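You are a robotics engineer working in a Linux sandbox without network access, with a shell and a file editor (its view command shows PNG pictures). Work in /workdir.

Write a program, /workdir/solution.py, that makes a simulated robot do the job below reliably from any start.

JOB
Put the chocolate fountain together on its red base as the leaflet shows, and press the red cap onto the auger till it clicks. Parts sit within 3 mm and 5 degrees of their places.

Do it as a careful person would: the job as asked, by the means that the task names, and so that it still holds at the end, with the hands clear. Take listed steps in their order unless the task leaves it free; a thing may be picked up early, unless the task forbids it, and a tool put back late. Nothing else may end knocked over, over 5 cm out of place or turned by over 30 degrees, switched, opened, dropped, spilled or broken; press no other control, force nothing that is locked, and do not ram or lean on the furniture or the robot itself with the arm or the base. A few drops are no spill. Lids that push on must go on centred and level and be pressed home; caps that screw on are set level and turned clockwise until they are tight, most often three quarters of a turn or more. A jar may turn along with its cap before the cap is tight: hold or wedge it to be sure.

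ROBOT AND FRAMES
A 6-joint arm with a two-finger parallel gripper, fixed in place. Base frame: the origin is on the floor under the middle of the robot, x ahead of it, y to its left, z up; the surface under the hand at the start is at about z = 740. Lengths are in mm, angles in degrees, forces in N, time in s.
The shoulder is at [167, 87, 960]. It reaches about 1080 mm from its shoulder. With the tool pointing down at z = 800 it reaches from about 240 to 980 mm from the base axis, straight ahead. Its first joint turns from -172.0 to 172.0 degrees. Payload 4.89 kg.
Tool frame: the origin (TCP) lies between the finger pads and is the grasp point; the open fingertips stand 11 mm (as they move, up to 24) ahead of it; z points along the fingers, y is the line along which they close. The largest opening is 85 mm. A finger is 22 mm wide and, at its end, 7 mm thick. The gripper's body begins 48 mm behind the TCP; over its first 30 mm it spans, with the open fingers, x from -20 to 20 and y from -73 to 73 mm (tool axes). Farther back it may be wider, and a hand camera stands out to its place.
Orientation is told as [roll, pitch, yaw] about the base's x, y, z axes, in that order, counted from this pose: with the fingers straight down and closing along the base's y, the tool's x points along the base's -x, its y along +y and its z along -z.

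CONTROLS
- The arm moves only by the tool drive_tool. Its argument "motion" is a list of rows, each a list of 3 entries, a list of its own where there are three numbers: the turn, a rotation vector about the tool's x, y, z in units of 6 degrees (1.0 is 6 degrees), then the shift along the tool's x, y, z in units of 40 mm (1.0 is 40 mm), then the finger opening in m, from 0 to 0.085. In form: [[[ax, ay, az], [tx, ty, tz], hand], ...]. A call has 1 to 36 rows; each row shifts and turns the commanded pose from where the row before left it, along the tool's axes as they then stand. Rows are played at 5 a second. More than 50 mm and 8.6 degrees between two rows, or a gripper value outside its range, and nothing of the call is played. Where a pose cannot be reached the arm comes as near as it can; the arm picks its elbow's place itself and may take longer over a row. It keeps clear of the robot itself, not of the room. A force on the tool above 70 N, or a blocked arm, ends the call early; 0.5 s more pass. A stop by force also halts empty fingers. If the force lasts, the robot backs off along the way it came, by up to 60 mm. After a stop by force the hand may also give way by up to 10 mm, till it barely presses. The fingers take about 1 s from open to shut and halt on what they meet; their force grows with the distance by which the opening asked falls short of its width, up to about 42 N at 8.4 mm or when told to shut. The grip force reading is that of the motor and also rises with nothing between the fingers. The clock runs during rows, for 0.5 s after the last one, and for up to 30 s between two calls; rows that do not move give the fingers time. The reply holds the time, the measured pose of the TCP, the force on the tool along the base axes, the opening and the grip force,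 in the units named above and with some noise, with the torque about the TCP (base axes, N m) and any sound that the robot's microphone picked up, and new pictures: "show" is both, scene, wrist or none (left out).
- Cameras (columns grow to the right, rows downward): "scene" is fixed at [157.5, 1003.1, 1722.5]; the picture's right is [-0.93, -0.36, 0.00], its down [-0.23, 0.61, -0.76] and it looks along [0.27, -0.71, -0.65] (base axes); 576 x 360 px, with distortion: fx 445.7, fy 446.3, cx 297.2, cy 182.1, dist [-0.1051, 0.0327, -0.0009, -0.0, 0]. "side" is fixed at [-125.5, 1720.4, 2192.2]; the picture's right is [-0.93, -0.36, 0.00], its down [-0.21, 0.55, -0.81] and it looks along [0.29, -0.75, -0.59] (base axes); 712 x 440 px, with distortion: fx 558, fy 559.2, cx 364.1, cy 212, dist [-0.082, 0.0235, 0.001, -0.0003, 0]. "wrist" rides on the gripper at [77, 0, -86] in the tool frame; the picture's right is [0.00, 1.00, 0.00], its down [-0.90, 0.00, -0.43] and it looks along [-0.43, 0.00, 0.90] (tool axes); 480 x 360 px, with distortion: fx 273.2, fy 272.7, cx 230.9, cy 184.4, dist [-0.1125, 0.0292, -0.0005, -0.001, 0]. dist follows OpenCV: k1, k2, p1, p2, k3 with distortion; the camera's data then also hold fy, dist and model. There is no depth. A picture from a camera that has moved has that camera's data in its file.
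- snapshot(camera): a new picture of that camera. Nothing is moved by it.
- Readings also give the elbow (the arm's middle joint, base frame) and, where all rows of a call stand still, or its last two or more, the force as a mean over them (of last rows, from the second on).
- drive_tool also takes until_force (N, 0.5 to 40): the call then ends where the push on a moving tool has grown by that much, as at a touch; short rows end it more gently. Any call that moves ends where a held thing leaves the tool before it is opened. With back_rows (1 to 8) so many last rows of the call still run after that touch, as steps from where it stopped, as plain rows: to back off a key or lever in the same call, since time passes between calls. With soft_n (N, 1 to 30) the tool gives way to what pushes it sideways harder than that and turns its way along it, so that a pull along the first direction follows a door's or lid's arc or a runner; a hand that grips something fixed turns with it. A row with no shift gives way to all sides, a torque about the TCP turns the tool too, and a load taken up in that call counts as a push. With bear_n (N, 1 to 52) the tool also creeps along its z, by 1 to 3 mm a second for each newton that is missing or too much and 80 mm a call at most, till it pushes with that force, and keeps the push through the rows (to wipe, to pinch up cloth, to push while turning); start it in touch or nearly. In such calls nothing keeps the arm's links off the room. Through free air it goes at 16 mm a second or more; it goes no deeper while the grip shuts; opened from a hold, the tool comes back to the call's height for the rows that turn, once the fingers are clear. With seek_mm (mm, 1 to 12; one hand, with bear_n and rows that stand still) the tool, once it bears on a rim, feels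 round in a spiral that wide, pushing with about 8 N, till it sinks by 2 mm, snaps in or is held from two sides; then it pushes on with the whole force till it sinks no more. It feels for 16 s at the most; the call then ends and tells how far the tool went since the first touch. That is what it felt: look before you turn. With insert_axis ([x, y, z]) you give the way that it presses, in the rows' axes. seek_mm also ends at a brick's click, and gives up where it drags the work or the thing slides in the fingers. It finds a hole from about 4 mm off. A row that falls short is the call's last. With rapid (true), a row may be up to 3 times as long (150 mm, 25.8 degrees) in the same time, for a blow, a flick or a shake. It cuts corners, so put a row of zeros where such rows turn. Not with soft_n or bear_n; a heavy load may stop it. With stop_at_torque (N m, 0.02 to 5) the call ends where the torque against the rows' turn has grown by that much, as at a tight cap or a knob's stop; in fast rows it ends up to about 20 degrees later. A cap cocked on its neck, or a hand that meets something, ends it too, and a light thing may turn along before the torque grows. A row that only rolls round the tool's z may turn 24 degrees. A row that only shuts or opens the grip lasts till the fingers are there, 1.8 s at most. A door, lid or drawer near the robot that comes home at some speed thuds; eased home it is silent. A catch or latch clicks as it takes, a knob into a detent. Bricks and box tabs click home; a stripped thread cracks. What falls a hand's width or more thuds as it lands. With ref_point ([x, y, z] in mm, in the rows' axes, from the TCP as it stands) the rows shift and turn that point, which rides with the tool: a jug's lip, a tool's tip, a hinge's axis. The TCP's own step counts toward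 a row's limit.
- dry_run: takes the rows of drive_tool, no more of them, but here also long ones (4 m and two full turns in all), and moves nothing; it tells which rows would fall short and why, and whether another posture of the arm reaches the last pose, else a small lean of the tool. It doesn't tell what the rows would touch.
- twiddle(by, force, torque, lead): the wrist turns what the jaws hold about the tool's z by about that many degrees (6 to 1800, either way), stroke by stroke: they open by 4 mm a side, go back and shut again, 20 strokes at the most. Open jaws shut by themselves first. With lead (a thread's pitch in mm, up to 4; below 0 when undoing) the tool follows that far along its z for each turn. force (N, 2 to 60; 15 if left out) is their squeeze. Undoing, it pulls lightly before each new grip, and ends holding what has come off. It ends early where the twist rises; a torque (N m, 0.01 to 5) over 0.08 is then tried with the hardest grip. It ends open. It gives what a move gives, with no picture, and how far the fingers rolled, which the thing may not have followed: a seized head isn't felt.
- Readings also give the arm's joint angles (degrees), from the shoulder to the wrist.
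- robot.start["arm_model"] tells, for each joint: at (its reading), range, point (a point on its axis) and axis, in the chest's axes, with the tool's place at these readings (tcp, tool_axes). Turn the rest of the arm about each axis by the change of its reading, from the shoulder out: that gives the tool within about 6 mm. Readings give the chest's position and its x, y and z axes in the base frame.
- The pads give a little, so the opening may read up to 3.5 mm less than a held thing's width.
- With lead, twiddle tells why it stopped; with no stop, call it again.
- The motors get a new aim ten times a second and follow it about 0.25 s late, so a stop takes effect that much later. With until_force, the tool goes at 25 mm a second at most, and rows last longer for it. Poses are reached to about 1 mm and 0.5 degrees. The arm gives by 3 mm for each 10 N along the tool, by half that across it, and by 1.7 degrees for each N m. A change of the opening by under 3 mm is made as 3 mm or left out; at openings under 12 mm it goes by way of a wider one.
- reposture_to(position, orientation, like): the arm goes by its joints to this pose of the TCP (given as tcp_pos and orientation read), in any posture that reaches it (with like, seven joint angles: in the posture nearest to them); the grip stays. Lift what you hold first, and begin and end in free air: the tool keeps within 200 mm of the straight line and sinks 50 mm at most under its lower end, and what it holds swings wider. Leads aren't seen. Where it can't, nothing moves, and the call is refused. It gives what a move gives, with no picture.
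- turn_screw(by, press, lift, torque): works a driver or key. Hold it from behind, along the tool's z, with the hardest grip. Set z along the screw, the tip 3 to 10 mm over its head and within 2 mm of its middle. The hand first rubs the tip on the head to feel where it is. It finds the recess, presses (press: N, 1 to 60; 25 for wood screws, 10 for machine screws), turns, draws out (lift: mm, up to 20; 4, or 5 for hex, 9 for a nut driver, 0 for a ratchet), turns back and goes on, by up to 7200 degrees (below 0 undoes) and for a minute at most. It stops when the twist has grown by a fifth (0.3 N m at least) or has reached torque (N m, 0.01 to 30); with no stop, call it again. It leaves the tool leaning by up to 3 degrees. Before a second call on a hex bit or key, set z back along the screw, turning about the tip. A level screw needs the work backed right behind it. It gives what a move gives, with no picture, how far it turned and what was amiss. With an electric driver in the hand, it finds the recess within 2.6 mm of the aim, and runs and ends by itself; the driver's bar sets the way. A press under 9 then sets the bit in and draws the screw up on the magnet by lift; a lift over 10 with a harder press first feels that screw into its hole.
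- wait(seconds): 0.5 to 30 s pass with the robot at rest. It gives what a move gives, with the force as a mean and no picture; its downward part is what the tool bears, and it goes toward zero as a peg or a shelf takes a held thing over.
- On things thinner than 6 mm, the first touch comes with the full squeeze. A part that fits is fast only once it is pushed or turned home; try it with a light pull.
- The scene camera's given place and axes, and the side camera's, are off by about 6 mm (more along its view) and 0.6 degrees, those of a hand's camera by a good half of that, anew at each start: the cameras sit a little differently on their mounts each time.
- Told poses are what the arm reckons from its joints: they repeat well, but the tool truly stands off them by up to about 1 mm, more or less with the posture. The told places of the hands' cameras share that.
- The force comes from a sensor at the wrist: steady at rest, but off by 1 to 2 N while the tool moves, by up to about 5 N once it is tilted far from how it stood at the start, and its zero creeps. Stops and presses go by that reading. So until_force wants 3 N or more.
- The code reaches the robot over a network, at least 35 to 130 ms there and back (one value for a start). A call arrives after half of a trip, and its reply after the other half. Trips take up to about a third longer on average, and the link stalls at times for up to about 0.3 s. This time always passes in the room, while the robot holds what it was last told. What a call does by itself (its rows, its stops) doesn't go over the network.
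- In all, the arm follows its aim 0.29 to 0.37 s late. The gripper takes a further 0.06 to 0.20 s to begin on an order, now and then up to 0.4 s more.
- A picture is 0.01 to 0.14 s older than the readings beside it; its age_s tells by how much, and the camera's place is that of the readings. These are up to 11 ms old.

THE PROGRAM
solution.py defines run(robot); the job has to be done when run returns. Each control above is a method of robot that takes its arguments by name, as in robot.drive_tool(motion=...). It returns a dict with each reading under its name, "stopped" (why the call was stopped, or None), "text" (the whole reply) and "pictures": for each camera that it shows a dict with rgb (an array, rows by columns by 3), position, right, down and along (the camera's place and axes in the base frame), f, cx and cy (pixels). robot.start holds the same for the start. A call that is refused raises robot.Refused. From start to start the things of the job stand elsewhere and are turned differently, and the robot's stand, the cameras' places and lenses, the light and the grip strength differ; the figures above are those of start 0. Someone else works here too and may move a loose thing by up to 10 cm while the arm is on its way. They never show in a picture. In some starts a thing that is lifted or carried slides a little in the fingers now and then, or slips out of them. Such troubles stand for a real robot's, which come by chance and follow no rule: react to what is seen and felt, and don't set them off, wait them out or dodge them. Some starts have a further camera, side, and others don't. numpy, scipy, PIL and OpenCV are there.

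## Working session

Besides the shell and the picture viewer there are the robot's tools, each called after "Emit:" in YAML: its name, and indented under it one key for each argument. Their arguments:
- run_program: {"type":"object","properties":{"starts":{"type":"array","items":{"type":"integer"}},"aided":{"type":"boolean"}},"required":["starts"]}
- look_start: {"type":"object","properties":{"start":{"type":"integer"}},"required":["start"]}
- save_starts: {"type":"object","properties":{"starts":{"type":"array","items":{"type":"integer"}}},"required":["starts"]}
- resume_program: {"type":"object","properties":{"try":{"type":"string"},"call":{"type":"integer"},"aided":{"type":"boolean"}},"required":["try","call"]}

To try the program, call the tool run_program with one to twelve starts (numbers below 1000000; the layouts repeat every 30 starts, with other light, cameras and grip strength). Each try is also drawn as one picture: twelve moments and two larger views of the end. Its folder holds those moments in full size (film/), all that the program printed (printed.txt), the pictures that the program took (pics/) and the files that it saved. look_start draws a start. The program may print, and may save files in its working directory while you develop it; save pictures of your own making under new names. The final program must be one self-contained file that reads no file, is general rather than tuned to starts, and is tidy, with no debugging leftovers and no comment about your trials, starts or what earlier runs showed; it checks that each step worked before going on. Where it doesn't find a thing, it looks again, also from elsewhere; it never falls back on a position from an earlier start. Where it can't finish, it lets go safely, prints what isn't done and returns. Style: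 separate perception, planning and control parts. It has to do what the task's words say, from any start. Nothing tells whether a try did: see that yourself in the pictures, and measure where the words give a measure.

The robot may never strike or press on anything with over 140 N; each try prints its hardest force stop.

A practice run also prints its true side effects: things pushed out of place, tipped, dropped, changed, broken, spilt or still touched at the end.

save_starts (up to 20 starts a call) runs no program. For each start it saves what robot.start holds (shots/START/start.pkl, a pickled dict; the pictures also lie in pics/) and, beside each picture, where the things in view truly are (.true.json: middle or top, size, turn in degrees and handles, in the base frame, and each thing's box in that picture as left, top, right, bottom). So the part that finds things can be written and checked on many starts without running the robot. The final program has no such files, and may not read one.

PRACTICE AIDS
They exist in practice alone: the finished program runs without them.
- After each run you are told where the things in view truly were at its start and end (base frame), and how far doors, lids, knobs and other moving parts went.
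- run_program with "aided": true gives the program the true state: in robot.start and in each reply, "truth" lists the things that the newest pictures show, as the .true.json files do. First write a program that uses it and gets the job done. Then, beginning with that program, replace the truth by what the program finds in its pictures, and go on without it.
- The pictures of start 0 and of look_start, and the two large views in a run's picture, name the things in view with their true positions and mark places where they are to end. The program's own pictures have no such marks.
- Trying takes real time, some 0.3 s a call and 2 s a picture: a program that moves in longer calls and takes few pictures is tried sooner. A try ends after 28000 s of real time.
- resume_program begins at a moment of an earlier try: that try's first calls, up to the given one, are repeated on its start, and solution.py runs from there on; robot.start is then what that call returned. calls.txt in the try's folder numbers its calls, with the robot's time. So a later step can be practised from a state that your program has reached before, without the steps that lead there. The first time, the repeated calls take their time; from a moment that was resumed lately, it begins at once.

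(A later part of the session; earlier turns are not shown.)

```bash
cd /workdir; cat src/20_perception.py src/22_search.py
```

```text
# ======================================================================================
# Perception: models are laid over the edges in the hand camera's pictures
# ======================================================================================

SIGNED_BONUS = 2.0    # an edge whose bright side is known counts that much more
NEAR = 190.0          # closer than this, a model's own errors outgrow a pixel


@dataclass(frozen=True, eq=False)
class Body:
    """A shape at a pose, with the share of its contour that the pictures bear out."""

    shape: object
    pose: np.ndarray
    support: float = 0.0

    def moved(self, motion):
        return replace(self, pose=motion @ self.pose)

    def point(self, height):
        """The point of its axis at that height."""
        return mapped(self.pose, Z * height)

    @property
    def middle(self):
        return mapped(self.pose, self.shape.middle)

    @property
    def axis(self):
        return axis_of(self.pose)

    @cached_property
    def skin(self):
        return mapped(self.pose, self.shape.skin)

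    @cached_property
    def extent(self):
        """The radius of a ball about its middle that holds it."""
        return np.linalg.norm(self.skin - self.middle, axis=1).max()

    def hides(self, points, eye):
        back = inverse(self.pose)
        return self.shape.hides(mapped(back, points), mapped(back, eye))


class Mount:
    """Where the hand camera sits in the tool frame; calibration corrects it."""

    def __init__(self, pose):
        self.pose = pose


class Layer:
    """One rendering of a picture, and maps of the edges in it."""

    def __init__(self, image):
        self.image = cv2.GaussianBlur(image, (0, 0), 0.6)
        self.maps = {}

    @cached_property
    def edges(self):
        """Thin edges as unit vectors: their doubled angle, and the way to their bright side."""
        smooth = cv2.GaussianBlur(self.image, (0, 0), 0.6)
        gx, gy = (cv2.Sobel(smooth, cv2.CV_32F, *order, scale=1 / 8) for order in ((1, 0), (0, 1)))
        doubled = ((gx + 1j * gy) ** 2).mean(2)
        strength, across = np.sqrt(np.abs(doubled)), np.exp(0.5j * np.angle(doubled)).astype(np.complex64)
        rows, columns = np.indices(strength.shape, np.float32)
        ahead, behind = (cv2.remap(strength, columns + s * across.real, rows + s * across.imag, cv2.INTER_LINEAR)
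                         for s in (1, -1))
        weight = (strength >= ahead) * (strength >= behind) * strength ** 2 / (strength ** 2 + 3.0 ** 2)
        bright = across * np.sign(gx.mean(2) * across.real + gy.mean(2) * across.imag)
        return np.dstack([(across ** 2).real, (across ** 2).imag, bright.real, bright.imag]) * weight[..., None]

    def spread(self, blur):
        """The edge map, widened so that near misses count too."""
        if blur not in self.maps:
            pairs = (cv2.GaussianBlur(self.edges, (0, 0), blur) * 2.5 * blur).reshape(*self.image.shape[:2], 2, 2)
            pairs /= np.maximum(np.linalg.norm(pairs, axis=-1, keepdims=True), 1)
            self.maps[blur] = pairs.reshape(-1, 4)
        return self.maps[blur]

    def nearest_edge(self, pixels, normals, signed, reach):
        """For each pixel: how far along its normal the likeliest edge lies, and how clear that is."""
        offsets = np.arange(-reach - 1, reach + 1.01, 0.5)
        sideways = normals[:, None, ::-1] * (1, -1)
        line = pixels[:, None] + offsets[:, None] * normals[:, None]
        left, middle, right = (cv2.remap(self.image, (line + s * sideways).astype(np.float32), None, cv2.INTER_CUBIC)
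                               for s in (-1.2, 0, 1.2))
        profile = (left + middle + right) / 3
        across, along = profile[:, 2:] - profile[:, :-2], (right - left)[:, 1:-1] / 2.4
        slope = np.sqrt((across ** 2).mean(2))
        slope[signed[:, None] & (across.mean(2) < 0)] = 0
        a, b, c = slope[:, :-2], slope[:, 1:-1], slope[:, 2:]
        parallel = (along[:, 1:-1] ** 2).mean(2) < 0.25 * b ** 2
        clarity = (b > a) * (b >= c) * parallel * b ** 2 / (b ** 2 + 4.0 ** 2)
        place = offsets[2:-2] + 0.25 * np.clip((a - c) / np.minimum(a - 2 * b + c, -1e-6), -1, 1)
        best = np.arange(len(pixels)), np.argmax(clarity * np.exp(-(place / reach) ** 2), axis=1)
        return place[best], clarity[best]


class View:
    """A picture of the hand camera, and how the hand stood for it."""

    def __init__(self, picture, tool, opening, mount):
        self.rgb = np.asarray(picture["rgb"])
        self.focal = np.array([picture["f"], picture.get("fy", picture["f"])])
        self.centre = np.array([picture["cx"], picture["cy"]])
        self.distortion = [float(k) for k in picture.get("dist", np.zeros(5))]
        self.tool, self.opening, self.mount = tool, opening, mount
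        self.layers = {}

    @property
    def camera(self):
        return self.tool @ self.mount.pose

    def seen_from(self, tool):
        """The same picture in a world where the tool stood at that pose."""
        view = copy(self)
        view.tool = tool
        return view

    def layer(self, tone):
        if tone not in self.layers:
            image = self.rgb.astype(np.float32)
            red, green, blue = cv2.split(image)
            if tone == "wood":
                image = np.dstack([150 * (red - blue) / (red + blue + 20)] * 3)
            elif tone == "red":
                image = np.dstack([150 * np.maximum((red - green) / (red + green + 20) - 0.25, 0)] * 3)
            self.layers[tone] = Layer(image)
        return self.layers[tone]

    def lens(self, local):
        """Pixels of points that are given in the camera's frame."""
        depth = np.maximum(local[..., 2], 1.0)
        x, y = np.clip(local[..., 0] / depth, -1.5, 1.5), np.clip(local[..., 1] / depth, -1.5, 1.5)
        k1, k2, p1, p2, k3 = self.distortion
        rr = x * x + y * y
        gain = 1 + rr * (k1 + rr * (k2 + rr * k3))
        bent = np.stack([x * gain + 2 * p1 * x * y + p2 * (rr + 2 * x * x),
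                         y * gain + 2 * p2 * x * y + p1 * (rr + 2 * y * y)], -1)
        return bent * self.focal.astype(bent.dtype) + self.centre.astype(bent.dtype)

    def project(self, points):
        return self.lens(mapped(inverse(self.camera), points))

    def in_frame(self, pixels):
        rows, columns = self.rgb.shape[:2]
        return (pixels[..., 0] > 3) & (pixels[..., 0] < columns - 4) & (pixels[..., 1] > 3) & (pixels[..., 1] < rows - 4)

    def behind_fingers(self, points):
        eye = origin_of(self.mount.pose)
        rays = (mapped(inverse(self.tool), points) - eye)[:, None, None] + 1e-9
        shares = (finger_boxes(self.opening) + [[-0.7], [0.7]] - eye) / rays
        return (shares.min(2).max(2) < np.minimum(shares.max(2).min(2), 1)).any(1)

    @cached_property
    def unobstructed(self):
        """The pixels that the fingers leave free, as a flat mask."""
        mask = np.ones(self.rgb.shape[:2], np.uint8)
        for box in finger_boxes(self.opening):
            corners = self.lens(mapped(inverse(self.mount.pose), np.array(list(product(*box.T)))))
            cv2.fillConvexPoly(mask, cv2.convexHull(np.round(corners).astype(np.int32)), 0)
        return cv2.erode(mask, np.ones((5, 5), np.uint8)).ravel().astype(bool)

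    def trace(self, body, spacing, others=(), cropped=True):
        """The body's visible contour, every few pixels: points, pixels, normals, and which normals are signed."""
        eye = origin_of(self.camera)
        pitch = spacing * np.linalg.norm(body.middle - eye) / self.focal[0]
        points, tangents, bright = body.shape.contour(mapped(inverse(body.pose), eye), pitch)
        points, tangents, bright = mapped(body.pose, points), tangents @ body.pose[:3, :3].T, bright @ body.pose[:3, :3].T
        pixels = self.project(points)
        keep = self.in_frame(pixels) & ~self.behind_fingers(points) if cropped else np.ones(len(points), bool)
        for blocker in (body, *others):
            keep[keep] = ~blocker.hides(points[keep], eye)
        points, pixels, tangents, bright = points[keep], pixels[keep], tangents[keep], bright[keep]
        normals = unit(self.project(points + 0.1 * tangents) - pixels)[:, ::-1] * (1, -1)
        side = np.sign(((self.project(points + 0.1 * bright) - pixels) * normals).sum(1))
        signed = bright.any(axis=1)
        return points, pixels, normals * np.where(signed, side, 1)[:, None], signed


def match(body, views, offsets, blur, tone=None, spacing=5.0, others=(), held=False):
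    """How well the body's contour lies on edges when it is shifted by each of the offsets."""
    total, count = np.zeros(len(offsets)), np.zeros(len(offsets))
    for view in views:
        pixel = view.project(body.middle + offsets)
        if np.abs((pixel - view.centre) / view.centre).max(1).min() > 1.6:
            continue
        points, _, normals, signed = view.trace(body, spacing, others, cropped=held)
        nx, ny = normals.T
        pattern = np.stack([(nx * nx - ny * ny) * ~signed, 2 * nx * ny * ~signed, nx * signed, ny * signed], -1)
        weight = 1 + SIGNED_BONUS * signed
        to_camera = inverse(view.camera)
        pixels = view.lens(mapped(to_camera, points).astype(np.float32)
                           + (offsets @ to_camera[:3, :3].T).astype(np.float32)[:, None])
        seen = view.in_frame(pixels)
        whole = (pixels + 0.5).astype(np.int32)
        index = (whole[..., 1] * view.rgb.shape[1] + whole[..., 0]) * seen
        if not held:
            seen &= view.unobstructed[index]
        edges = view.layer(tone or body.shape.tone).spread(blur).take(index, axis=0)
        total += (np.einsum("npk,pk->np", edges, pattern.astype(np.float32)) * seen) @ weight
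        count += seen @ weight
    return total / (count + 100 / spacing)


def best_matches(guesses, views, offsets, blur, keep=1, **options):
    """The guesses that match best, each shifted by its best offset."""
    scored = []
    for guess in guesses:
        scores = match(guess, views, offsets, blur, **options)
        scored.append(replace(guess.moved(shift(offsets[scores.argmax()])), support=scores.max()))
    return sorted(scored, key=lambda body: -body.support)[:keep]


def edge_equations(body, view, others, reach, pivot):
    """How far the contour is off its edges, how sure and how telling each edge is, and how the contour
    moves with the body (shift, then turn about pivot) and with the camera on its mount."""
    points, pixels, normals, signed = view.trace(body, 2.5, others)
    if not len(points):
        return np.zeros(0), np.zeros(0), np.zeros(0), np.zeros((0, 12))
    to_camera = inverse(view.camera)
    local = mapped(to_camera, points)
    slack = max(NEAR / np.median(local[:, 2]), 1)
    misses, clarity = view.layer(body.shape.tone).nearest_edge(pixels, normals, signed, round(2 * reach * slack) / 2)
    local_rate = np.stack([((view.lens(local + 0.01 * step) - pixels) * normals).sum(1) * 100 for step in (X, Y, Z)], -1)
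    rate = local_rate @ to_camera[:3, :3]
    rates = np.hstack([rate, np.radians(np.cross(points - pivot, rate)),
                       -local_rate, -np.radians(np.cross(local, local_rate))])
    return misses / slack, clarity, 1 + SIGNED_BONUS * signed, rates / slack


def fit(bodies, views, others=(), reaches=(3, 3, 2, 2, 1.5, 1.5, 1.5), give=(5.0, 10.0), calibrate=False):
    """Move the bodies as one until their contours lie on the edges in the views.

    give tells how far (mm, degrees) the bodies may well be off, as two numbers or as six.
    With calibrate the camera's mount is corrected too.
    """
    size = 12 if calibrate else 6
    stiffness = np.r_[np.repeat(give, 6 // len(give)), [3.0] * 3, [0.5] * 3][:size] ** -2.0
    gone, support = np.zeros(size), 0.0
    for reach in reaches:
        pivot = np.mean([body.middle for body in bodies], axis=0)
        misses, clarity, worth, rates = map(np.concatenate, zip(*(
            edge_equations(body, view, [*others, *(b for b in bodies if b is not body)], reach, pivot)
            for body in bodies for view in views)))
        rates, step = rates[:, :size], np.zeros(size)
        for _ in range(3):
            weights = worth * clarity / (1 + ((misses - rates @ step) / (0.3 * reach)) ** 2) ** 2
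            step = np.linalg.solve(rates.T @ (weights[:, None] * rates) + np.diag(stiffness),
                                   rates.T @ (weights * misses) - stiffness * gone)
        gone += step
        support = (clarity * np.exp(-((misses - rates @ step) / 0.7) ** 2)) @ worth / (worth.sum() + 20)
        bodies = [body.moved(shift(step[:3]) @ turn(step[3:6], pivot)) for body in bodies]
        if calibrate:
            views[0].mount.pose = views[0].mount.pose @ shift(step[6:9]) @ turn(step[9:])
    return [replace(body, support=support) for body in bodies]



# ======================================================================================
# Perception: sweeping the pictures for a shape in any pose
# ======================================================================================

ASPECTS = tippings(15)[:, :3, 2]    # the ways of looking at a shape for which its contour is tabulated
SAMPLES = 56                        # points of a tabulated contour
SLANTS = 16                         # directions of an edge that are told apart
CHANCE = 0.2                        # how well an edge is matched by chance
COARSE, FINE = 2, 1                 # how many pixels go into a cell of a map of evidence
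MARGIN = 48                         # cells added round such a map
TILE = 60.0                         # the side of the square that is swept at once


@cache
def contour_table(shape):
    """For each aspect: points of the shape's contour about its middle, their tangents and their bright sides."""
    table = np.zeros((len(ASPECTS), 3, SAMPLES, 3))
    for entry, way in zip(table, ASPECTS):
        eye = shape.middle + 400 * way
        points, tangents, bright = shape.contour(eye, 2.0)
        run = np.cumsum(np.linalg.norm(np.cross(tangents, way), axis=1) * ~shape.hides(points, eye))
        if run.any():
            chosen = np.searchsorted(run, (np.arange(SAMPLES) + 0.5) / SAMPLES * run[-1])
            entry[:] = points[chosen] - shape.middle, tangents[chosen], bright[chosen]
    return table


class Evidence:
    """How much each pixel of a view speaks for an edge of each slant that no known body explains."""

    def __init__(self, view, tone, known):
        self.view, edges = view, view.layer(tone).edges[..., 2:]
        free, strength = view.unobstructed.reshape(edges.shape[:2]), np.linalg.norm(edges, axis=-1)
        unexplained = np.uint8(free & (strength > 0.05))
        for body in known:
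            for column, row in view.trace(body, 3.0, [other for other in known if other is not body])[1]:
                cv2.circle(unexplained, (round(column), round(row)), 2, 0, -1)
        at = np.nonzero(unexplained)
        self.maps = {cell: np.zeros((SLANTS * 3 // 2, *(np.array(free.shape) // cell + 2 * MARGIN)), np.int8)
                     for cell in (COARSE, FINE)}
        for layer in range(SLANTS * 3 // 2):    # first the edges whose bright side is known, then the others
            cosine, agreement = unit(edges[at]) @ heading(360 * layer / SLANTS)[:2], np.zeros_like(strength)
            agreement[at] = np.maximum(cosine, 0) ** 8 if layer < SLANTS else np.maximum(2 * cosine ** 2 - 1, 0) ** 2
            for cell, maps in self.maps.items():
                spread = cv2.GaussianBlur(agreement * strength, (0, 0), 1.5 * cell) * 3.75 * cell
                maps[layer, MARGIN:-MARGIN, MARGIN:-MARGIN] = (100 * (np.minimum(spread, 1) - CHANCE) * free)[::cell, ::cell]

    def covers(self, point):
        return np.abs(self.view.project(point) / self.view.centre - 1).max() < 1.3

    def weigh(self, shape, axes, middles, offsets, cell):
        """How much speaks for the shape in each pose (axes, middle), shifted by each of the offsets."""
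        view, maps, centre = self.view, self.maps[cell], middles.mean(0)
        ways = np.einsum("nij,ni->nj", axes, origin_of(view.camera) - middles)
        contours = contour_table(shape)[(ways @ ASPECTS.T).argmax(1)] @ axes.transpose(0, 2, 1)[:, None]
        points, tangents, bright = contours[:, 0] + middles[:, None], contours[:, 1], contours[:, 2]
        pixels, along, brighter = view.project(np.array([points, points + 0.1 * tangents, points + 0.1 * bright]))
        normals = (along - pixels)[..., ::-1] * (1, -1)
        backwards = ((brighter - pixels) * normals).sum(-1) < 0
        slant = np.round((np.arctan2(normals[..., 1], normals[..., 0]) / np.pi + backwards) * SLANTS / 2) % SLANTS
        _, rows, columns = maps.shape
        place = np.clip(np.round(pixels / cell) + MARGIN, MARGIN / 2, np.array([columns, rows]) - MARGIN / 2 - 1)
        slide = np.clip(np.round((view.project(centre + offsets) - view.project(centre)) / cell), -MARGIN / 2, MARGIN / 2)
        index = np.where(bright.any(-1), slant, SLANTS + slant % (SLANTS / 2)) * rows * columns + place @ (1, columns)
        values = maps.ravel().take(index.astype(int)[..., None] + (slide @ (1, columns)).astype(int))
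        return np.maximum(values.sum(1, np.int16), 0) / (100 * SAMPLES)


def likeliest(shape, evidence, axes, middles, offsets, cell, keep=1):
    """The poses for which most speaks, as bodies."""
    weights = [each.weigh(shape, axes, middles, offsets, cell) for each in evidence if each.covers(middles.mean(0))]
    scores = sum(weights, np.zeros((len(axes), len(offsets)))) / np.sqrt(max(len(weights), 1))
    return [Body(shape, frame(axes[k], middles[k] + offsets[scores[k].argmax()]) @ shift(-shape.middle), scores[k].max())
            for k in np.argsort(-scores.max(1))[:keep]]


def distinct(bodies, keep):
    """The best supported of the bodies, without near repeats."""
    kept = []
    for body in sorted(bodies, key=lambda body: -body.support):
        if len(kept) < keep and all(np.linalg.norm(body.middle - other.middle) > 12 or body.axis @ other.axis < 0.9
                                    for other in kept):
            kept.append(body)
    return kept


def sweep(shape, tone, views, known, spots, tilt):
    """Bodies that may be the shape, resting in the tiles about the spots and leaning by up to tilt; the best first."""
    evidence = [Evidence(view, tone, known) for view in views]
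    step = 90 / max(np.ceil(np.hypot(shape.radius, shape.height / 2) / 10), 4)
    spins = [turn(spin * Z) for spin in (0, 120, 240)] if isinstance(shape, Screw) else [np.eye(4)]
    axes = np.concatenate([tippings(step, tilt) @ spin for spin in spins])[:, :3, :3]
    heights = -((shape.skin - shape.middle) @ axes[:, 2].T).min(0)[:, None]
    offsets = lattice((TILE / 2, TILE / 2, 0), 6.0)
    rough = [body for spot in spots for body in likeliest(shape, evidence, axes, spot + Z * heights, offsets, COARSE, 8)]

    tips, offsets = tippings(step / 3, step * 2 / 3)[:, :3, :3], lattice((7.5, 7.5, 7.5), 2.5)
    finer = [likeliest(shape, evidence, body.pose[:3, :3] @ tips, np.tile(body.middle, (len(tips), 1)), offsets, FINE)[0]
             for body in distinct(rough, 30 + tilt)]

    rated = []
    for guess in distinct(finer, 4 + tilt / 40):
        body = fit([guess], views, known)[0]
        shown = max(len(view.trace(body, 3.0, known)[0]) / (len(view.trace(body, 3.0, cropped=False)[0]) + 1)
                    for view in views)
        weight = likeliest(shape, evidence, body.pose[None, :3, :3], body.middle[None], lattice((1, 1, 1), 1.0), FINE)[0]
        rated.append((shown * body.support * weight.support, replace(body, support=shown * body.support)))
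    return [body for _, body in sorted(rated, key=lambda pair: -pair[0])]
```

```bash
cd /workdir; cat src/25_scene.py src/40_control.py
```

```text
# ======================================================================================
# Perception: finding the things and keeping track of them
# ======================================================================================

SEEN = 0.3                                       # the least support at which a part counts as seen
ON_A_TOP = (20.0, 20.0, 0.01, 0.01, 0.01, 5.0)   # the give of a thing that can only slide and swivel
EXPECTED = 1.2                                   # how much more the support counts for a part in its place
SEARCH_REACH = (360, 600, 0)                     # how far from the board's middle things are looked for
SEARCH_ORDER = (BASIN, LARGE_TIER, MIDDLE_TIER, SMALL_TIER, CROWN, AUGER, CAP, TOWER)


def pin_down(guess, views, others):
    """The body near a rough guess, which may be off by 12 mm and 15 degrees; a fallen one also end for end."""
    tips = [np.eye(4)] + [turn(9 * heading(azimuth), guess.middle) for azimuth in range(0, 360, 60)]
    if isinstance(guess.shape, Screw):
        tips = [turn(spin * guess.axis, guess.middle) for spin in range(0, 360, 30)]
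    rough = best_matches([guess.moved(tip) for tip in tips], views, lattice((12.5, 12.5, 10), 2.5), 1.5, keep=2,
                         others=others)
    best = best_fit(rough, views, others)
    if best.axis[2] < 0.9:
        alike = [fit([replace(best, pose=best.pose @ motion)], views, others)[0] for motion in best.shape.lookalikes]
        best = max([best, *alike], key=lambda body: sum(support_in(view, body, others) for view in views))
    return best


def best_fit(guesses, views, others, **options):
    return max((fit([guess], views, others, **options)[0] for guess in guesses), key=lambda body: body.support)


def support_in(view, body, others):
    """How well one view bears out the body, which the arm's own errors may put a millimetre off."""
    return fit([body], [view], others, reaches=(3.5, 2, 1.5), give=(1.0, 0.3))[0].support


def centred(load, planned):
    """The load as the shutting pads leave it: midway between them, and square to them."""
    if abs(planned.axis[1]) > 0.5:
        return replace(planned, shape=planned.shape.plain)
    pose = aligned(load.pose, unit(load.axis * (1, 0, 1)), load.middle * (1, 0, 1))
    return Body(load.shape.plain, pose @ shift(-load.shape.middle))


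def held_body(view, load, hung, others):
    """Where the view shows the load in the tool frame; it has hung along hung, and now hangs as in the view.

    It has most likely slid downwards, if at all.  A swing between the pads has to fit far better,
    and can't be told on a load as small as the cap.  Gives None if neither fits.
    """
    others, views = [other.moved(inverse(view.tool)) for other in others], [view.seen_from(np.eye(4))]
    ways = unit(np.linspace(hung, -view.tool[2, :3], 5) * (1, 0, 1))
    offsets = np.concatenate([np.arange(-1, 20, 0.5)[:, None] * way for way in ways])
    scores = match(load, views, offsets, 1.5, spacing=3.0, others=others, held=True)
    slid = load.moved(shift(offsets[np.argmax(scores * (1 - np.linalg.norm(offsets, axis=1) / 125))]))
    support = fit([slid], views, others, give=(0.3, 0.15))[0].support
    if load.extent > 25:
        pinch = Z * (fingertip(view.opening) - 8)
        guesses = [load.moved(turn(swing * Y, pinch)) for swing in np.arange(-30, 31, 2.5)]
        guesses = best_matches(guesses, views, lattice((12, 0, 12), 1.5), 3.0, keep=3, others=others, held=True)
        swung = best_fit([*guesses, slid], views, others, reaches=(5, 4, 3, 2, 2, 1.5, 1.5), give=(2, 0.3, 2, 0.1, 2, 0.1))
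        log('  slid/swung', support, swung.support)
        if swung.support > max(1.5 * support, SEEN):
            return swung
    log('  slid', support)
    return slid if support > 0.8 * SEEN else load if support > 0.6 * SEEN else None


class Scene:
    """What is known of the things on the table."""

    def __init__(self):
        self.board, self.fixtures, self.parts, self.built = None, {}, {}, [BASE]
        self.clutter = AUGER_SHAPE.height    # how high things may stand that have not been found yet
        self.missed = []                     # parts, and places where a close look did not show them

    @property
    def stack(self):
        return [self.parts[part] for part in self.built]

    @property
    def next_part(self):
        return next((part for part in ORDER if part not in self.built), None)

    def things(self, *without):
        """The bodies that stand on the table or the board."""
        return [body for key, body in [*self.fixtures.items(), *self.parts.items()] if key not in without]

    def inset(self, points):
        """How far the points are inside the board's outline."""
        return (BOARD.halves.sum(0) - np.abs(mapped(inverse(self.board.pose), points)))[..., :2].min(-1)

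    def ground(self, points):
        if self.board is None:
            return BOARD_Z
        return np.where(self.inset(points) > -2, BOARD_Z, TABLE_Z)

    def place_of(self, part):
        return Body(part.shape.plain, self.parts[BASE].pose @ shift(Z * part.seat))

    def misfit(self, part):
        """How far the part is from its place: sideways, upwards, and in degrees."""
        body = self.parts[part].moved(inverse(self.place_of(part).pose))
        x, y, z = body.middle - part.shape.middle
        return np.hypot(x, y), z, angle_between(body.axis, Z)

    def is_on_fountain(self, part):
        return part is not BASE and self.misfit(part)[0] < 15

    def is_seated(self, part):
        aside, up, tilt = self.misfit(part)
        return aside < 2.8 and -2.8 < up < (part.guided if part is CAP else 2.8) and tilt < 4.5

    def add_to_stack(self, part):
        """Take a seated part as one of the built ones, in line with them."""
        place = self.place_of(part)
        self.parts[part] = replace(place, pose=aligned(self.parts[part].pose, place.axis, origin_of(place.pose)))
        self.built.append(part)

    def stand_upright(self):
        """Take a base that leans by no more than the measurement's error as upright."""
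        base = self.parts[BASE]
        if angle_between(base.axis, Z) < 2:
            self.parts[BASE] = replace(base, pose=aligned(base.pose, Z, base.point(60) - 60 * Z))

    def find_board(self, views, around):
        guesses = [Body(BOARD, shift((*around[:2], TABLE_Z)) @ turn(yaw * Z)) for yaw in range(-20, 21, 4)]
        rough = best_matches(guesses, views, lattice((250, 300, 0), 10.0), 4.0, spacing=24)
        if rough[0].support > 0.35:
            self.board = fit(rough, views, self.things(), reaches=(8, 6, 4, 3, 2), give=ON_A_TOP)[0]
        return self.board

    def find_furniture(self, views):
        """Pin down the board, and find the leaflet behind it."""
        self.find_board(views, self.board.middle)
        behind = self.board.pose @ shift(200 * X)
        guesses = [Body(LEAFLET, behind @ turn(yaw * Z)) for yaw in range(-12, 13, 3)]
        rough = best_matches(guesses, views, lattice((40, 250, 0), 5.0), 2.5, tone="colour", spacing=10)
        if rough[0].support > 0.35:
            self.fixtures[LEAFLET] = fit(rough, views, self.things(LEAFLET), reaches=(5, 4, 3, 2), give=ON_A_TOP)[0]

    def follow_stack(self, views, others, reach=0.0, slack=0.0):
        """Correct where the built parts stand, if they are off by more than slack.

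        Tells whether the views show them within reach of where they were.
        """
        stack, give = self.stack, (1.0, 1.0, 0.3, 0.02, 0.02, 0.02)
        if reach:
            widest = max(stack, key=lambda body: body.shape.radius)
            found = best_matches([widest], views, lattice((reach, reach, 0), 3.0), 2.5, others=others)[0]
            stack = [body.moved(shift(found.middle - widest.middle)) for body in stack]
            if np.linalg.norm(found.middle - widest.middle) > 15:
                give = (3.0, 3.0, 3.0, 1.0, 1.0, 0.02)
        fitted = fit(stack, views, others, give=give)
        log('  stack', fitted[0].support, fitted[0].middle - self.stack[0].middle)
        if fitted[0].support > SEEN and np.linalg.norm(fitted[0].middle - self.stack[0].middle) > slack:
            self.parts.update(zip(self.built, fitted))
        return fitted[0].support > SEEN

    def in_place(self, part, views):
        """The part as the views show it, supposing that it is in its place."""
        return fit([self.place_of(part)], views, self.things(part), give=(1.0, 0.7))[0]

    def measure(self, part, views):
        """Pin the part down in close views; tells whether they show it."""
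        body, benefit = pin_down(self.parts[part], views, self.things(part)), 1.0
        if self.is_on_fountain(part):
            self.follow_stack(views, [] if part in self.built else [body], reach=9)
            seated = self.in_place(part, views)
            log('  seated/free', seated.support, body.support)
            if EXPECTED * seated.support > body.support:
                body, benefit = seated, EXPECTED
        supports = benefit * np.array([support_in(view, body, self.things(part)) for view in views])
        log('inspect', part.name, body.middle, body.axis, supports, 'moved', body.middle - self.parts[part].middle)
        if supports.min() < 0.6 * SEEN or supports.mean() < 0.95 * SEEN:
            return False
        self.parts[part] = body
        return True

    def glimpse(self, part, view):
        """Follow a part that has rolled or slid a little way; tells whether the view shows it."""
        others = self.things(part)
        rough = best_matches([self.parts[part]], [view], lattice((45, 45, 0), 2.5), 1.5, others=others)
        body = fit(rough, [view], others, reaches=(5, 4, 3, 2, 1.5), give=(5, 5, 0.5, 3, 3, 3))[0]
        log('  glimpse', body.support, body.middle - self.parts[part].middle)
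        if body.support > SEEN:
            self.parts[part] = body
        return body.support > SEEN

    def settled(self, part, body):
        """The body, seen from afar, set on the ground unless some other thing bears it; None if it can't rest there."""
        skin = body.skin[::3]
        height = (skin[:, 2] - self.ground(skin)).min()
        if LEAFLET in self.fixtures and self.fixtures[LEAFLET].hides(skin, self.board.point(400)).mean() > 0.1:
            return None
        if height > 0 and any(thing.shape.distance(mapped(inverse(thing.pose), skin)).min() < 5
                              for thing in self.things(part, LEAFLET)):
            return body
        return body.moved(shift(-height * Z)) if abs(height) < min(0.4 * body.shape.height, 15) else None

    def search(self, part, views, fallen=False):
        """Look for the part all over the table; if it may have fallen, in any pose and also on the fountain."""
        tone, known = "red" if part is CAP else part.shape.tone, self.things(part)
        spots = mapped(self.board.pose, lattice(SEARCH_REACH, TILE))
        spots[:, 2] = self.ground(spots)
        finds = [sweep(part.shape, tone, views, known, spots, part.tilt)]
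        if fallen and part is not BASE:
            foot = self.stack[0].point(BASIN.seat)
            top = max(body.point(body.shape.height)[2] for body in self.stack)
            levels = [foot + Z * rise + lattice((TILE, TILE, 0), TILE) for rise in np.arange(9, top - foot[2], 15)]
            finds.append(sweep(part.shape, tone, views, known, np.concatenate([spots, *levels]), 180))
            if part is self.next_part:
                finds.append([self.in_place(part, views)])

        def doubt(body):
            return sum(other is part and np.linalg.norm(body.middle - place) < 20 for other, place in self.missed) // 2

        least, firsts = (1.15 if part in self.parts else 0.7) * SEEN, []
        for bodies in finds:
            resting = filter(None, (self.settled(part, body) for body in bodies if body.support > least))
            firsts += sorted(resting, key=doubt)[:1]
        log('search', part.name, [b and (round(float(b.support), 2), b.middle.round(), round(angle_between(b.axis, Z))) for b in firsts])
        if firsts:
            self.parts[part] = max(firsts, key=lambda body: body.support - doubt(body))

    def confirm(self, part, views):
        """Tells whether views from afar show the part about where it is thought to be."""
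        body = self.parts[part]
        fitted = fit([body], views, self.things(part))[0]
        log('  confirm', part.name, fitted.support, fitted.middle - body.middle)
        if fitted.support > SEEN and np.linalg.norm(fitted.middle - body.middle) > 3:
            self.parts[part] = fitted
        return fitted.support > SEEN

    def update(self, views):
        """Bring all up to date with views of the whole table; the fountain's top part may have been knocked off."""
        if not self.follow_stack(views, self.things(*self.built), reach=110, slack=2.5) and self.built == [BASE]:
            self.search(BASE, views)
        loose = sorted((part for part in SEARCH_ORDER if part not in self.built), key=self.parts.__contains__)
        for part in loose + self.built[1:][-1:]:
            if part not in self.parts or not self.confirm(part, views):
                self.search(part, views, fallen=True)
        top = self.built[-1]
        if top is not BASE and not self.is_seated(top):
            self.built.pop()

# ======================================================================================
# Control
# ======================================================================================

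FAST, SLOW, GUARDED, CREEP = 44.0, 10.0, 4.0, 2.0    # mm a row
TOUCH = 5.0                                          # the push at which a guarded move stops
MAX_ROWS = 36


class Setback(Exception):
    """A step has not worked, and may be tried again."""


class Arm:
    """Drives the tool along paths and keeps track of the commanded pose."""

    def __init__(self, robot):
        self.robot, self.reading = robot, robot.start
        self.aim, self.opening, self.clicked = self.tool, FULL_OPENING, False
        picture = robot.start["pictures"]["wrist"]
        axes = Rotation.from_matrix(np.array([picture[name] for name in ("right", "down", "along")]).T).as_matrix()
        self.mount = Mount(inverse(self.tool) @ frame(axes, picture["position"]))

    @property
    def tool(self):
        axes = Rotation.from_euler("xyz", self.reading["orientation"], degrees=True).as_matrix()
        return frame(axes, self.reading["tcp_pos"]) @ TOOL_DOWN

    @property
    def width(self):
        return self.reading["grip_width"]

    def drive(self, path=(), stride=FAST, rest=0, show="none", **options):
        """Follow the path, then stand still for some rows; tells whether it went without a stop."""
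        poses = subdivided([self.aim, *path], stride)
        poses += [poses[-1]] * rest
        while len(poses) > 1:
            part, poses = poses[:MAX_ROWS + 1], poses[MAX_ROWS:]
            steps = [inverse(start) @ end for start, end in zip(part, part[1:])]
            rows = [[(rotation_of(step) / 6).tolist(), (origin_of(step) / 40).tolist(), self.opening / 1000]
                    for step in steps]
            try:
                self.reading = self.robot.drive_tool(motion=rows, show=show if len(poses) <= 1 else "none", **options)
            except self.robot.Refused as refusal:
                raise Setback(f"a move was refused ({refusal})") from refusal
            self.clicked |= any(sound in str(self.reading.get("heard")) for sound in ("snap", "click"))
            self.settle(part)
            if self.reading["stopped"]:
                return False
        return True

    def settle(self, poses):
        """Work out where the commanded pose has come to lie on the poses just played."""
        tool, self.aim = self.tool, poses[-1]
        if self.reading["stopped"]:
            self.aim = min(subdivided(poses, 0.2), key=lambda pose: np.linalg.norm(origin_of(pose - tool)))
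        off = inverse(self.aim) @ tool
        if np.linalg.norm(origin_of(off)) > 1.2 or np.linalg.norm(rotation_of(off)) > 0.5:
            self.aim = tool

    def touch(self, goal, stride=CREEP, force=TOUCH):
        """Go straight towards goal; tells whether something was met."""
        return not self.drive([goal], stride, until_force=force)

    def feel(self, way):
        """Feel round for the hole that the held part has missed, pushing along way."""
        self.drive(rest=4, bear_n=9, seek_mm=4, insert_axis=(way @ self.aim[:3, :3]).tolist())
        self.drive([shift(-6 * way) @ self.aim], GUARDED)

    def set_fingers(self, opening):
        self.opening = min(opening, FULL_OPENING)
        self.drive(rest=3)

    def look(self, path=()):
        """Follow the path and take a picture at its end; None if the arm was stopped."""
        if self.drive(path, rest=3, show="wrist"):
            return View(self.reading["pictures"]["wrist"], self.tool, self.width, self.mount)
        return None
```

```bash
cd /workdir; cat src/30_planning.py
```

```text
# ======================================================================================
# Planning
# ======================================================================================

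APPROACH = 55.0                 # length of the straight way into a grip and out of it
HOVER = 12.0                    # how far over the point of entry a part is lined up
LIFT = 40.0                     # how far a part is lifted straight off its place
AMPLE_ROOM = 14.0               # by how much the fingers open wider than a part to take it
SCANT_ROOM = 8.0                # and to leave it, or to take it in a tight place
PINCH = 18.0                    # how far the fingers reach past the rim of a tier's skirt
PINCHED = 8.0                   # and how far apart the skirt keeps them
FIRM_INSET = 22.0               # how far inside the board's edge the middle of the base has to stand
NUDGE = 45.0                    # the farthest that the base is moved to get there
ROW_TURN = 8.0                  # the most that one row turns the tool
BOX_EDGES = np.array(list(product((0, 1), (0, 1), np.linspace(0, 1, 16))))    # points along a box's upright edges
SIGHT = turn(-14 * Y)           # its z is a line of sight, in the tool frame, that passes clear of the fingers


def subdivided(path, stride):
    """The path with poses put in, no more than stride apart."""
    poses = [path[0]]
    for start, end in zip(path, path[1:]):
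        travel, rotation = origin_of(end) - origin_of(start), rotation_of(inverse(start) @ end)
        count = int(np.ceil(max(np.linalg.norm(travel) / stride, np.linalg.norm(rotation) / ROW_TURN) - 1e-3))
        poses += [shift(travel * k / count) @ start @ turn(rotation * k / count) for k in range(1, count + 1)]
    return poses


def backed_off(tool, distance=APPROACH):
    return tool @ shift(-distance * Z)


class Kinematics:
    """The arm's joint angles for a tool pose, elbow up and wrist as at the start."""

    def __init__(self, start):
        model = start["arm_model"]
        point, axis = np.array(model["point"]), np.array(model["axis"])
        self.foot = start["chest position"] + point[0]
        self.limits = np.delete(model["range"], 2, axis=0) + np.array([(5, -5), (5, -5), (14, -8),
                                                                      (90, -20), (190, -10), (6, -6)])
        self.upper, self.fore = (np.linalg.norm(np.cross(point[b] - point[a], axis[1])) for a, b in ((1, 3), (3, 4)))
        self.side = (point[5] - point[0]) @ axis[1]
        self.link = (point[5] - point[6]) @ axis[5]
        self.hand = (model["tcp"] - point[5]) @ axis[6]

    def solve(self, tool):
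        """The joint angles, and the middles of the wrist's housings."""
        across, along = tool[:3, 0], axis_of(tool)
        wrist = origin_of(tool) - self.hand * along - self.foot
        pan = azimuth_of(wrist) - np.degrees(np.arcsin(min(self.side / np.hypot(*wrist[:2]), 1)))
        ahead, aside = heading(pan), heading(pan + 90)
        link = unit(np.cross(aside, along))
        end = wrist + self.link * link
        out, up = end @ ahead, end[2]
        bend = np.arccos(np.clip((out ** 2 + up ** 2 - self.upper ** 2 - self.fore ** 2)
                                 / (2 * self.upper * self.fore), -1, 1)) if out > 150 else np.pi
        lean = np.arctan2(out, up) - np.arctan2(self.fore * np.sin(bend), self.upper + self.fore * np.cos(bend))
        joints = np.degrees([np.radians(pan), lean, bend, lean + bend + np.arctan2(-link[2], -link @ ahead),
                             np.arccos(np.clip(along @ aside, -1, 1)),
                             np.arctan2(np.cross(link, across) @ along, link @ across)])
        return joints, self.foot + np.array([wrist, end, end - self.side * aside])

    def follows(self, path):
        """Whether the arm reaches the poses, and goes through them without a joint flipping over."""
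        joints = np.array([self.solve(tool)[0] for tool in path])
        return (np.all((joints > self.limits[:, 0]) & (joints < self.limits[:, 1]))
                and np.abs(np.diff(joints, axis=0)).max(initial=0) < 60)

    def attitudes(self, start, goal, count):
        """How the tool is turned at so many points from start to goal, if the joints turn evenly."""
        return [turn(pan * Z) @ turn((lean + bend - nod) * Y) @ turn((90 - swing) * X) @ TOOL_DOWN @ turn(roll * Z)
                for pan, lean, bend, nod, swing, roll in np.linspace(self.solve(start)[0], self.solve(goal)[0], count)]

    def strain(self, tool):
        """A measure of how awkward the arm's posture is."""
        _, _, bend, _, swing, roll = self.solve(tool)[0]
        return (roll / 120) ** 2 + ((swing - 90) / 60) ** 2 + (max(45 - bend, 0) / 25) ** 2


@dataclass(frozen=True, eq=False)
class Grip:
    """A way to hold a part: its body in the tool frame, and how wide it is between the pads."""

    part: Part
    load: Body
    width: float
    cost: float
    by_skirt: bool = False
    hung: np.ndarray = None    # the way down, in the tool frame, when the part was taken


def side_grips(part, upended=False):
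    """Grips across the part's axis, with the tool along that axis or slanted to it."""
    holds, flip = (part.upended, part.shape.flip) if upended else (part.holds, np.eye(4))
    for (rank, (lowest, width)), slant in product(enumerate(holds), (0, 25, 35, 45, 55, 65, 75, 90)):
        cosine, sine = np.cos(np.radians(slant)), np.sin(np.radians(slant))
        for depth, side in product((11, 7, 3), (1, -1)) if slant else [(11, 1)]:
            height = lowest + depth * cosine + FINGER_HALF_WIDTH * sine
            pose = shift(Z * (fingertip(width) - depth)) @ turn((180 - side * slant) * Y) @ shift(-height * Z) @ flip
            yield Grip(part, Body(part.shape, pose), width, rank / 2 + slant / 25 + (11 - depth) / 12 + (side < 0) / 4)


def end_grips(part):
    """Grips by the two ends, for a short part that lies where its sides can't be reached."""
    width = part.shape.height
    for offset, depth in product((0, 4, -4, 8, -8), (7, 3)):
        pose = shift((offset, 0, fingertip(width) - depth)) @ turn(90 * X) @ shift(-part.shape.middle)
        for flip in (0, 180):
            yield Grip(part, Body(part.shape, turn(flip * Z) @ pose), width, 1 + abs(offset) / 6 + (7 - depth) / 6)


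def skirt_grips(part):
    """Grips with one finger inside a tier's skirt and one outside, for a tier that lies upside down."""
    pose = shift(Z * (fingertip(PINCHED) - PINCH)) @ turn((part.skirt - 90) * X) @ shift(-part.shape.radius * Y)
    return [Grip(part, Body(part.shape, turn(flip * Z) @ pose), PINCHED, 2, by_skirt=True) for flip in (0, 180)]


def all_grips(part):
    return [*side_grips(part), *side_grips(part, upended=True),
            *(end_grips(part) if part is CAP else skirt_grips(part) if part.skirt else ())]


def lowest_point(body):
    return body.skin[body.skin[:, 2].argmin()]


def toppled(body):
    """A tier as it comes to rest when it is let go standing on its edge."""
    swing = -angle_between(body.axis, Z) * heading(azimuth_of(body.axis) + 90)
    return body.moved(turn(swing, lowest_point(body)))


def withdrawal(grip, tool):
    """The poses by which the opened fingers leave a part; a pinched tier is let down on the lower finger."""
    body = grip.load.moved(tool)
    if not grip.by_skirt or body.axis[2] < 0:
        return [backed_off(tool)]
    ahead = heading(azimuth_of(body.axis))
    rim = lowest_point(body) - 2 * body.shape.radius * ahead + 32 * Z
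    lowered = aligned(tool, unit(ahead - 0.7 * Z), rim) @ shift((PINCH - fingertip(PINCHED)) * Z)
    return [lowered, backed_off(lowered)]


@dataclass(frozen=True, eq=False)
class Move:
    """A tool pose at which a part is taken or left, the pose in free air from which the hand
    comes, and the one to which it goes on."""

    grip: Grip
    opening: float
    before: np.ndarray
    tool: np.ndarray
    after: np.ndarray
    cost: float


class Planner:
    """Chooses viewpoints, grips and routes that the arm reaches and that keep clear of the scene."""

    def __init__(self, start, scene, mount):
        self.kinematics, self.scene, self.mount = Kinematics(start), scene, mount
        self.failed = []    # tool poses at which a part could not be gripped

    def clearance(self, tool, opening, things, load=None):
        """The least distance (up to 50) of the hand, the wrist and the load from the things."""
        boxes = np.concatenate([finger_boxes(opening), HAND_BOXES])
        housings, to_tool, least = self.kinematics.solve(tool)[1], inverse(tool), 50.0
        for thing in things:
            if np.linalg.norm(thing.middle - housings, axis=1).min() < thing.extent + HOUSING_RADIUS + least:
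                least = min(least, np.linalg.norm(thing.skin[:, None] - housings, axis=2).min() - HOUSING_RADIUS)
            points = mapped(to_tool, thing.skin)
            near = points[(np.abs(points - (20, 0, -85)) < np.array([85, 75, 115]) + least).all(1)][:, None]
            gaps = np.maximum(np.maximum(boxes[:, 0] - near, near - boxes[:, 1]), 0)
            least = np.sqrt((gaps ** 2).sum(2).min(initial=max(least, 0) ** 2))
            if load:
                near = points[np.linalg.norm(points - load.middle, axis=1) < load.extent + least]
                least = load.shape.distance(mapped(inverse(load.pose), near)).min(initial=least)
        return least

    def headroom(self, tool, opening, load=None):
        """The least height of the hand, the wrist and the load over the board or the table."""
        boxes = np.concatenate([finger_boxes(opening), HAND_BOXES])
        edges = (boxes[:, :1] + BOX_EDGES * (boxes[:, 1:] - boxes[:, :1])).reshape(-1, 3)
        points = np.concatenate([mapped(tool, np.concatenate([edges, load.skin]) if load else edges),
                                 self.kinematics.solve(tool)[1] - HOUSING_RADIUS * Z])
        return (points[:, 2] - self.scene.ground(points)).min() - self.scene.clutter

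    def leeway(self, tool, opening, things, load=None):
        return np.array([self.clearance(tool, opening, things, load), self.headroom(tool, opening, load)])

    def route(self, start, goal, opening, things, load=None):
        """A clear path from start to goal, if need be with a step out from under something first; or None."""
        def room(tool):
            return sum(self.clearance(pose, opening, things, load) for pose in subdivided([start, tool], 15.0))

        path = self.arch(start, goal, opening, things, load)
        if path:
            return path
        aside = max((shift(45 * heading(azimuth)) @ start for azimuth in range(0, 360, 45)), key=room)
        path = room(aside) > room(start) * 4 and self.arch(aside, goal, opening, things, load)
        return [aside, *path] if path else None

    def arch(self, start, goal, opening, things, load):
        """A clear path up from start, across, and down to goal, as low as may be; or None."""
        ends = np.array([self.leeway(tool, opening, things, load) for tool in (start, goal)])
        ends -= 0.2 * np.abs(ends)

        def is_clear(tool, growth, ample):
            away = np.linalg.norm([origin_of(tool - start), origin_of(tool - goal)], axis=1, keepdims=True)
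            return np.all(self.leeway(tool, opening, things, load) >= np.minimum((ends + growth * away).min(0), ample))

        attitudes = self.kinematics.attitudes(start, goal, 4)
        rises, draws = (None, 0, 40, 80, 130, 190, 260), (0, 0.12, 0.25)
        for margins, rise, draw in product(((0.15, 30), (0, 30), (0, 8)), rises, draws):
            above = [origin_of(tool) * (1 - draw, 1 - draw, 1) for tool in (start, goal)]
            if rise is not None:
                above = [np.array([x, y, max(start[2, 3], goal[2, 3]) + rise]) for x, y, _ in above]
            path = [start, *(shift(point) @ axes for point, axes in zip(np.linspace(*above, 4), attitudes)), goal]
            poses = subdivided(path, 20.0)[1:]
            if self.kinematics.follows(poses or [goal]) and all(is_clear(tool, *margins) for tool in poses):
                return path[1:]
        return None

    def viewpoints(self, target, way, distance, things, spin=0):
        """Tool poses from which the camera sees the target from about that way and that far, best first."""
        options = []
        swings = [(0, 0), *product((10, 20, 32), range(0, 360, 45))]
        for (swing, azimuth), scale, twist in product(swings, (1, 1.25, 0.85), (0, 40, -40, 90, -90)):
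            options.append((swing / 10 + abs(scale - 1) * 5 + abs(twist) / 80, swing, azimuth, scale, twist))
        for _, swing, azimuth, scale, twist in sorted(options):
            towards = axis_of(aligned(np.eye(4), way) @ leaning(azimuth, swing))
            tool = aligned(turn((azimuth_of(target) + spin + twist) * Z) @ TOOL_DOWN, -towards) @ inverse(SIGHT)
            eye = target + towards * distance * scale
            tool = shift(eye - mapped(tool, origin_of(self.mount.pose))) @ tool
            if self.kinematics.follows([tool]) and self.leeway(tool, FULL_OPENING, things).min() > 25:
                yield tool

    def vantage_points(self, view, hover, load):
        """Tool poses about hover, those first from which most of the fountain shows past the load."""
        def showing(tool):
            return sum(len(view.seen_from(tool).trace(body, 5.0, [load.moved(tool)])[0]) for body in self.scene.stack)

        tools = [shift(aside * heading(azimuth) + up * Z) @ hover
                 for aside, up in ((110, 20), (140, 100), (230, 0)) for azimuth in range(0, 360, 45)]
        return sorted((tool for tool in tools if self.kinematics.follows([tool])), key=showing, reverse=True)

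    def failures_at(self, tool):
        offs = (inverse(tool) @ failed for failed in self.failed)
        return sum(np.linalg.norm(origin_of(off)) < 3.5 and np.linalg.norm(rotation_of(off)) < 8 for off in offs)

    def best_move(self, grip, body, course, rooms, limit):
        """The cheapest move at the body, if any costs less than limit; course(tool) gives its free-air poses."""
        square = shift(origin_of(body.pose)) @ turn(azimuth_of(body.axis) * Z) @ turn(angle_between(body.axis, Z) * Y)
        moves = []
        for spin in np.arange(0, 360, 7.5 if grip.part is CAP else 15):
            tool = square @ turn(spin * Z) @ inverse(grip.load.pose)
            before, after = course(tool)
            if tool[2, 2] < 0.1 and self.kinematics.follows([before, tool, after]):
                cost = max(map(self.kinematics.strain, (before, tool, after))) + 5 * self.failures_at(tool)
                moves += [Move(grip, grip.width + room, before, tool, after, cost + rank) for rank, room in enumerate(rooms)]
        best, things = None, self.scene.things(grip.part)
        for move in sorted(moves, key=lambda move: move.cost):
            if move.cost >= limit:
                break
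            gap = min(self.headroom(move.tool, grip.width), self.headroom(move.tool, move.opening))
            if gap < 1 or self.clearance(move.tool, move.opening, [body]) < 1:
                continue
            cost = move.cost + 2 / gap
            for tool in [move.tool, *subdivided([move.before, move.tool, move.after], 25.0)]:
                if cost < limit:
                    gap = self.clearance(tool, move.opening, things)
                    cost = max(cost, move.cost + 10 / gap) if gap > 1.5 else np.inf
            if cost < limit:
                best, limit = replace(move, cost=cost), cost
        return best

    def taking(self, grip, lift, limit=np.inf):
        return self.best_move(grip, self.scene.parts[grip.part], lambda tool: (backed_off(tool), shift(lift) @ tool),
                              (AMPLE_ROOM, SCANT_ROOM), limit)

    def leaving(self, grip, goal, rise, limit=np.inf):
        return self.best_move(grip, goal, lambda tool: (shift(rise) @ tool, withdrawal(grip, tool)[-1]),
                              (SCANT_ROOM,), limit)

    def transfer(self, part, grips, goals, rise):
        """The best move that takes the part such that it can then be left at one of the goals, and that goal."""
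        best, limit = (None, None), np.inf
        for grip in sorted(grips, key=lambda grip: grip.cost):
            take = grip.cost < limit and self.taking(grip, self.lift_of(part), limit - grip.cost)
            for goal in goals if take else ():
                leave = self.leaving(grip, goal, rise, limit - grip.cost - take.cost)
                if leave:
                    best, limit = (take, goal), grip.cost + take.cost + leave.cost
        return best

    def installing(self, part):
        """The best move that takes the part such that it can be put on, or None."""
        goal = self.scene.place_of(part)
        return self.transfer(part, side_grips(part), [goal], goal.axis * (part.entry + HOVER))[0]

    def lift_of(self, part):
        """The straight way by which the part comes clear."""
        if self.scene.is_on_fountain(part):
            return self.scene.place_of(part).axis * max(part.entry + HOVER - self.scene.misfit(part)[1], HOVER)
        return LIFT * Z

    def free_spots(self, part):
        """Places on the board, well apart, the roomiest first."""
        spots = mapped(self.scene.board.pose, lattice((80, 300, 0), 20.0) + BOARD_THICKNESS * Z)
        others = np.concatenate([thing.skin[::5] for thing in self.scene.things(part)])
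        room = np.linalg.norm((spots[:, None] - others)[..., :2], axis=2).min(1)
        way = np.linalg.norm(spots - self.scene.parts[part].middle, axis=1)
        chosen = []
        for spot in spots[np.argsort(way / 10 - np.minimum(room, 120))]:
            if all(np.linalg.norm(spot - other) > 70 for other in chosen):
                chosen.append(spot)
        return chosen[:4]

    def resting_places(self, part, tilts):
        """Where and how the part may be left on the board."""
        for tilt, spot in product(tilts, self.free_spots(part)):
            for azimuth in range(0, 360, 45 if tilt else 360):
                body = Body(part.shape, leaning(azimuth_of(spot) + azimuth, tilt) @ shift(-part.shape.middle))
                yield body.moved(shift(spot - lowest_point(body) * Z))

    def laying_out(self, part):
        """A move that takes a part which can't be put on from where it lies, and a better place for it."""
        for tilt in part.rests:
            move, goal = self.transfer(part, all_grips(part), list(self.resting_places(part, [tilt])), LIFT * Z)
            if move:
                return move, goal
        return None, None

    def fetching(self, part):
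        """The move that takes the part, and the place where it is to be laid out first, if any."""
        direct = self.installing(part)
        if direct and not self.failures_at(direct.tool):
            return direct, None
        move, goal = self.laying_out(part)
        return (move, goal) if move and (not direct or move.cost < direct.cost) else (direct, None)

    def firm_place(self):
        """A level place for the base, near by and away from the board's edge; None if it stands so already."""
        def footing(points):
            inset = self.scene.inset(points)
            return np.maximum(inset, FIRM_INSET - BASE_SHAPE.radius - inset)

        base = self.scene.parts[BASE]
        foot = origin_of(base.pose)
        if footing(foot) > FIRM_INSET and angle_between(base.axis, Z) < 2:
            return None
        spots = base.middle + lattice((NUDGE, NUDGE, 0), 2.0)
        spots[:, 2] = self.scene.ground(spots)
        others = np.concatenate([thing.skin[::3] for thing in self.scene.things(BASE)])
        room = np.linalg.norm((spots[:, None] - others)[..., :2], axis=2).min(1) - BASIN_SHAPE.radius
        way = np.linalg.norm((spots - base.middle)[:, :2], axis=1)
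        merit = np.minimum(footing(spots), 2 * FIRM_INSET) + 3 * np.minimum(room, 10) - way / 10
        return replace(base, pose=aligned(base.pose, Z, spots[np.where(way <= NUDGE, merit, -np.inf).argmax()]))
```

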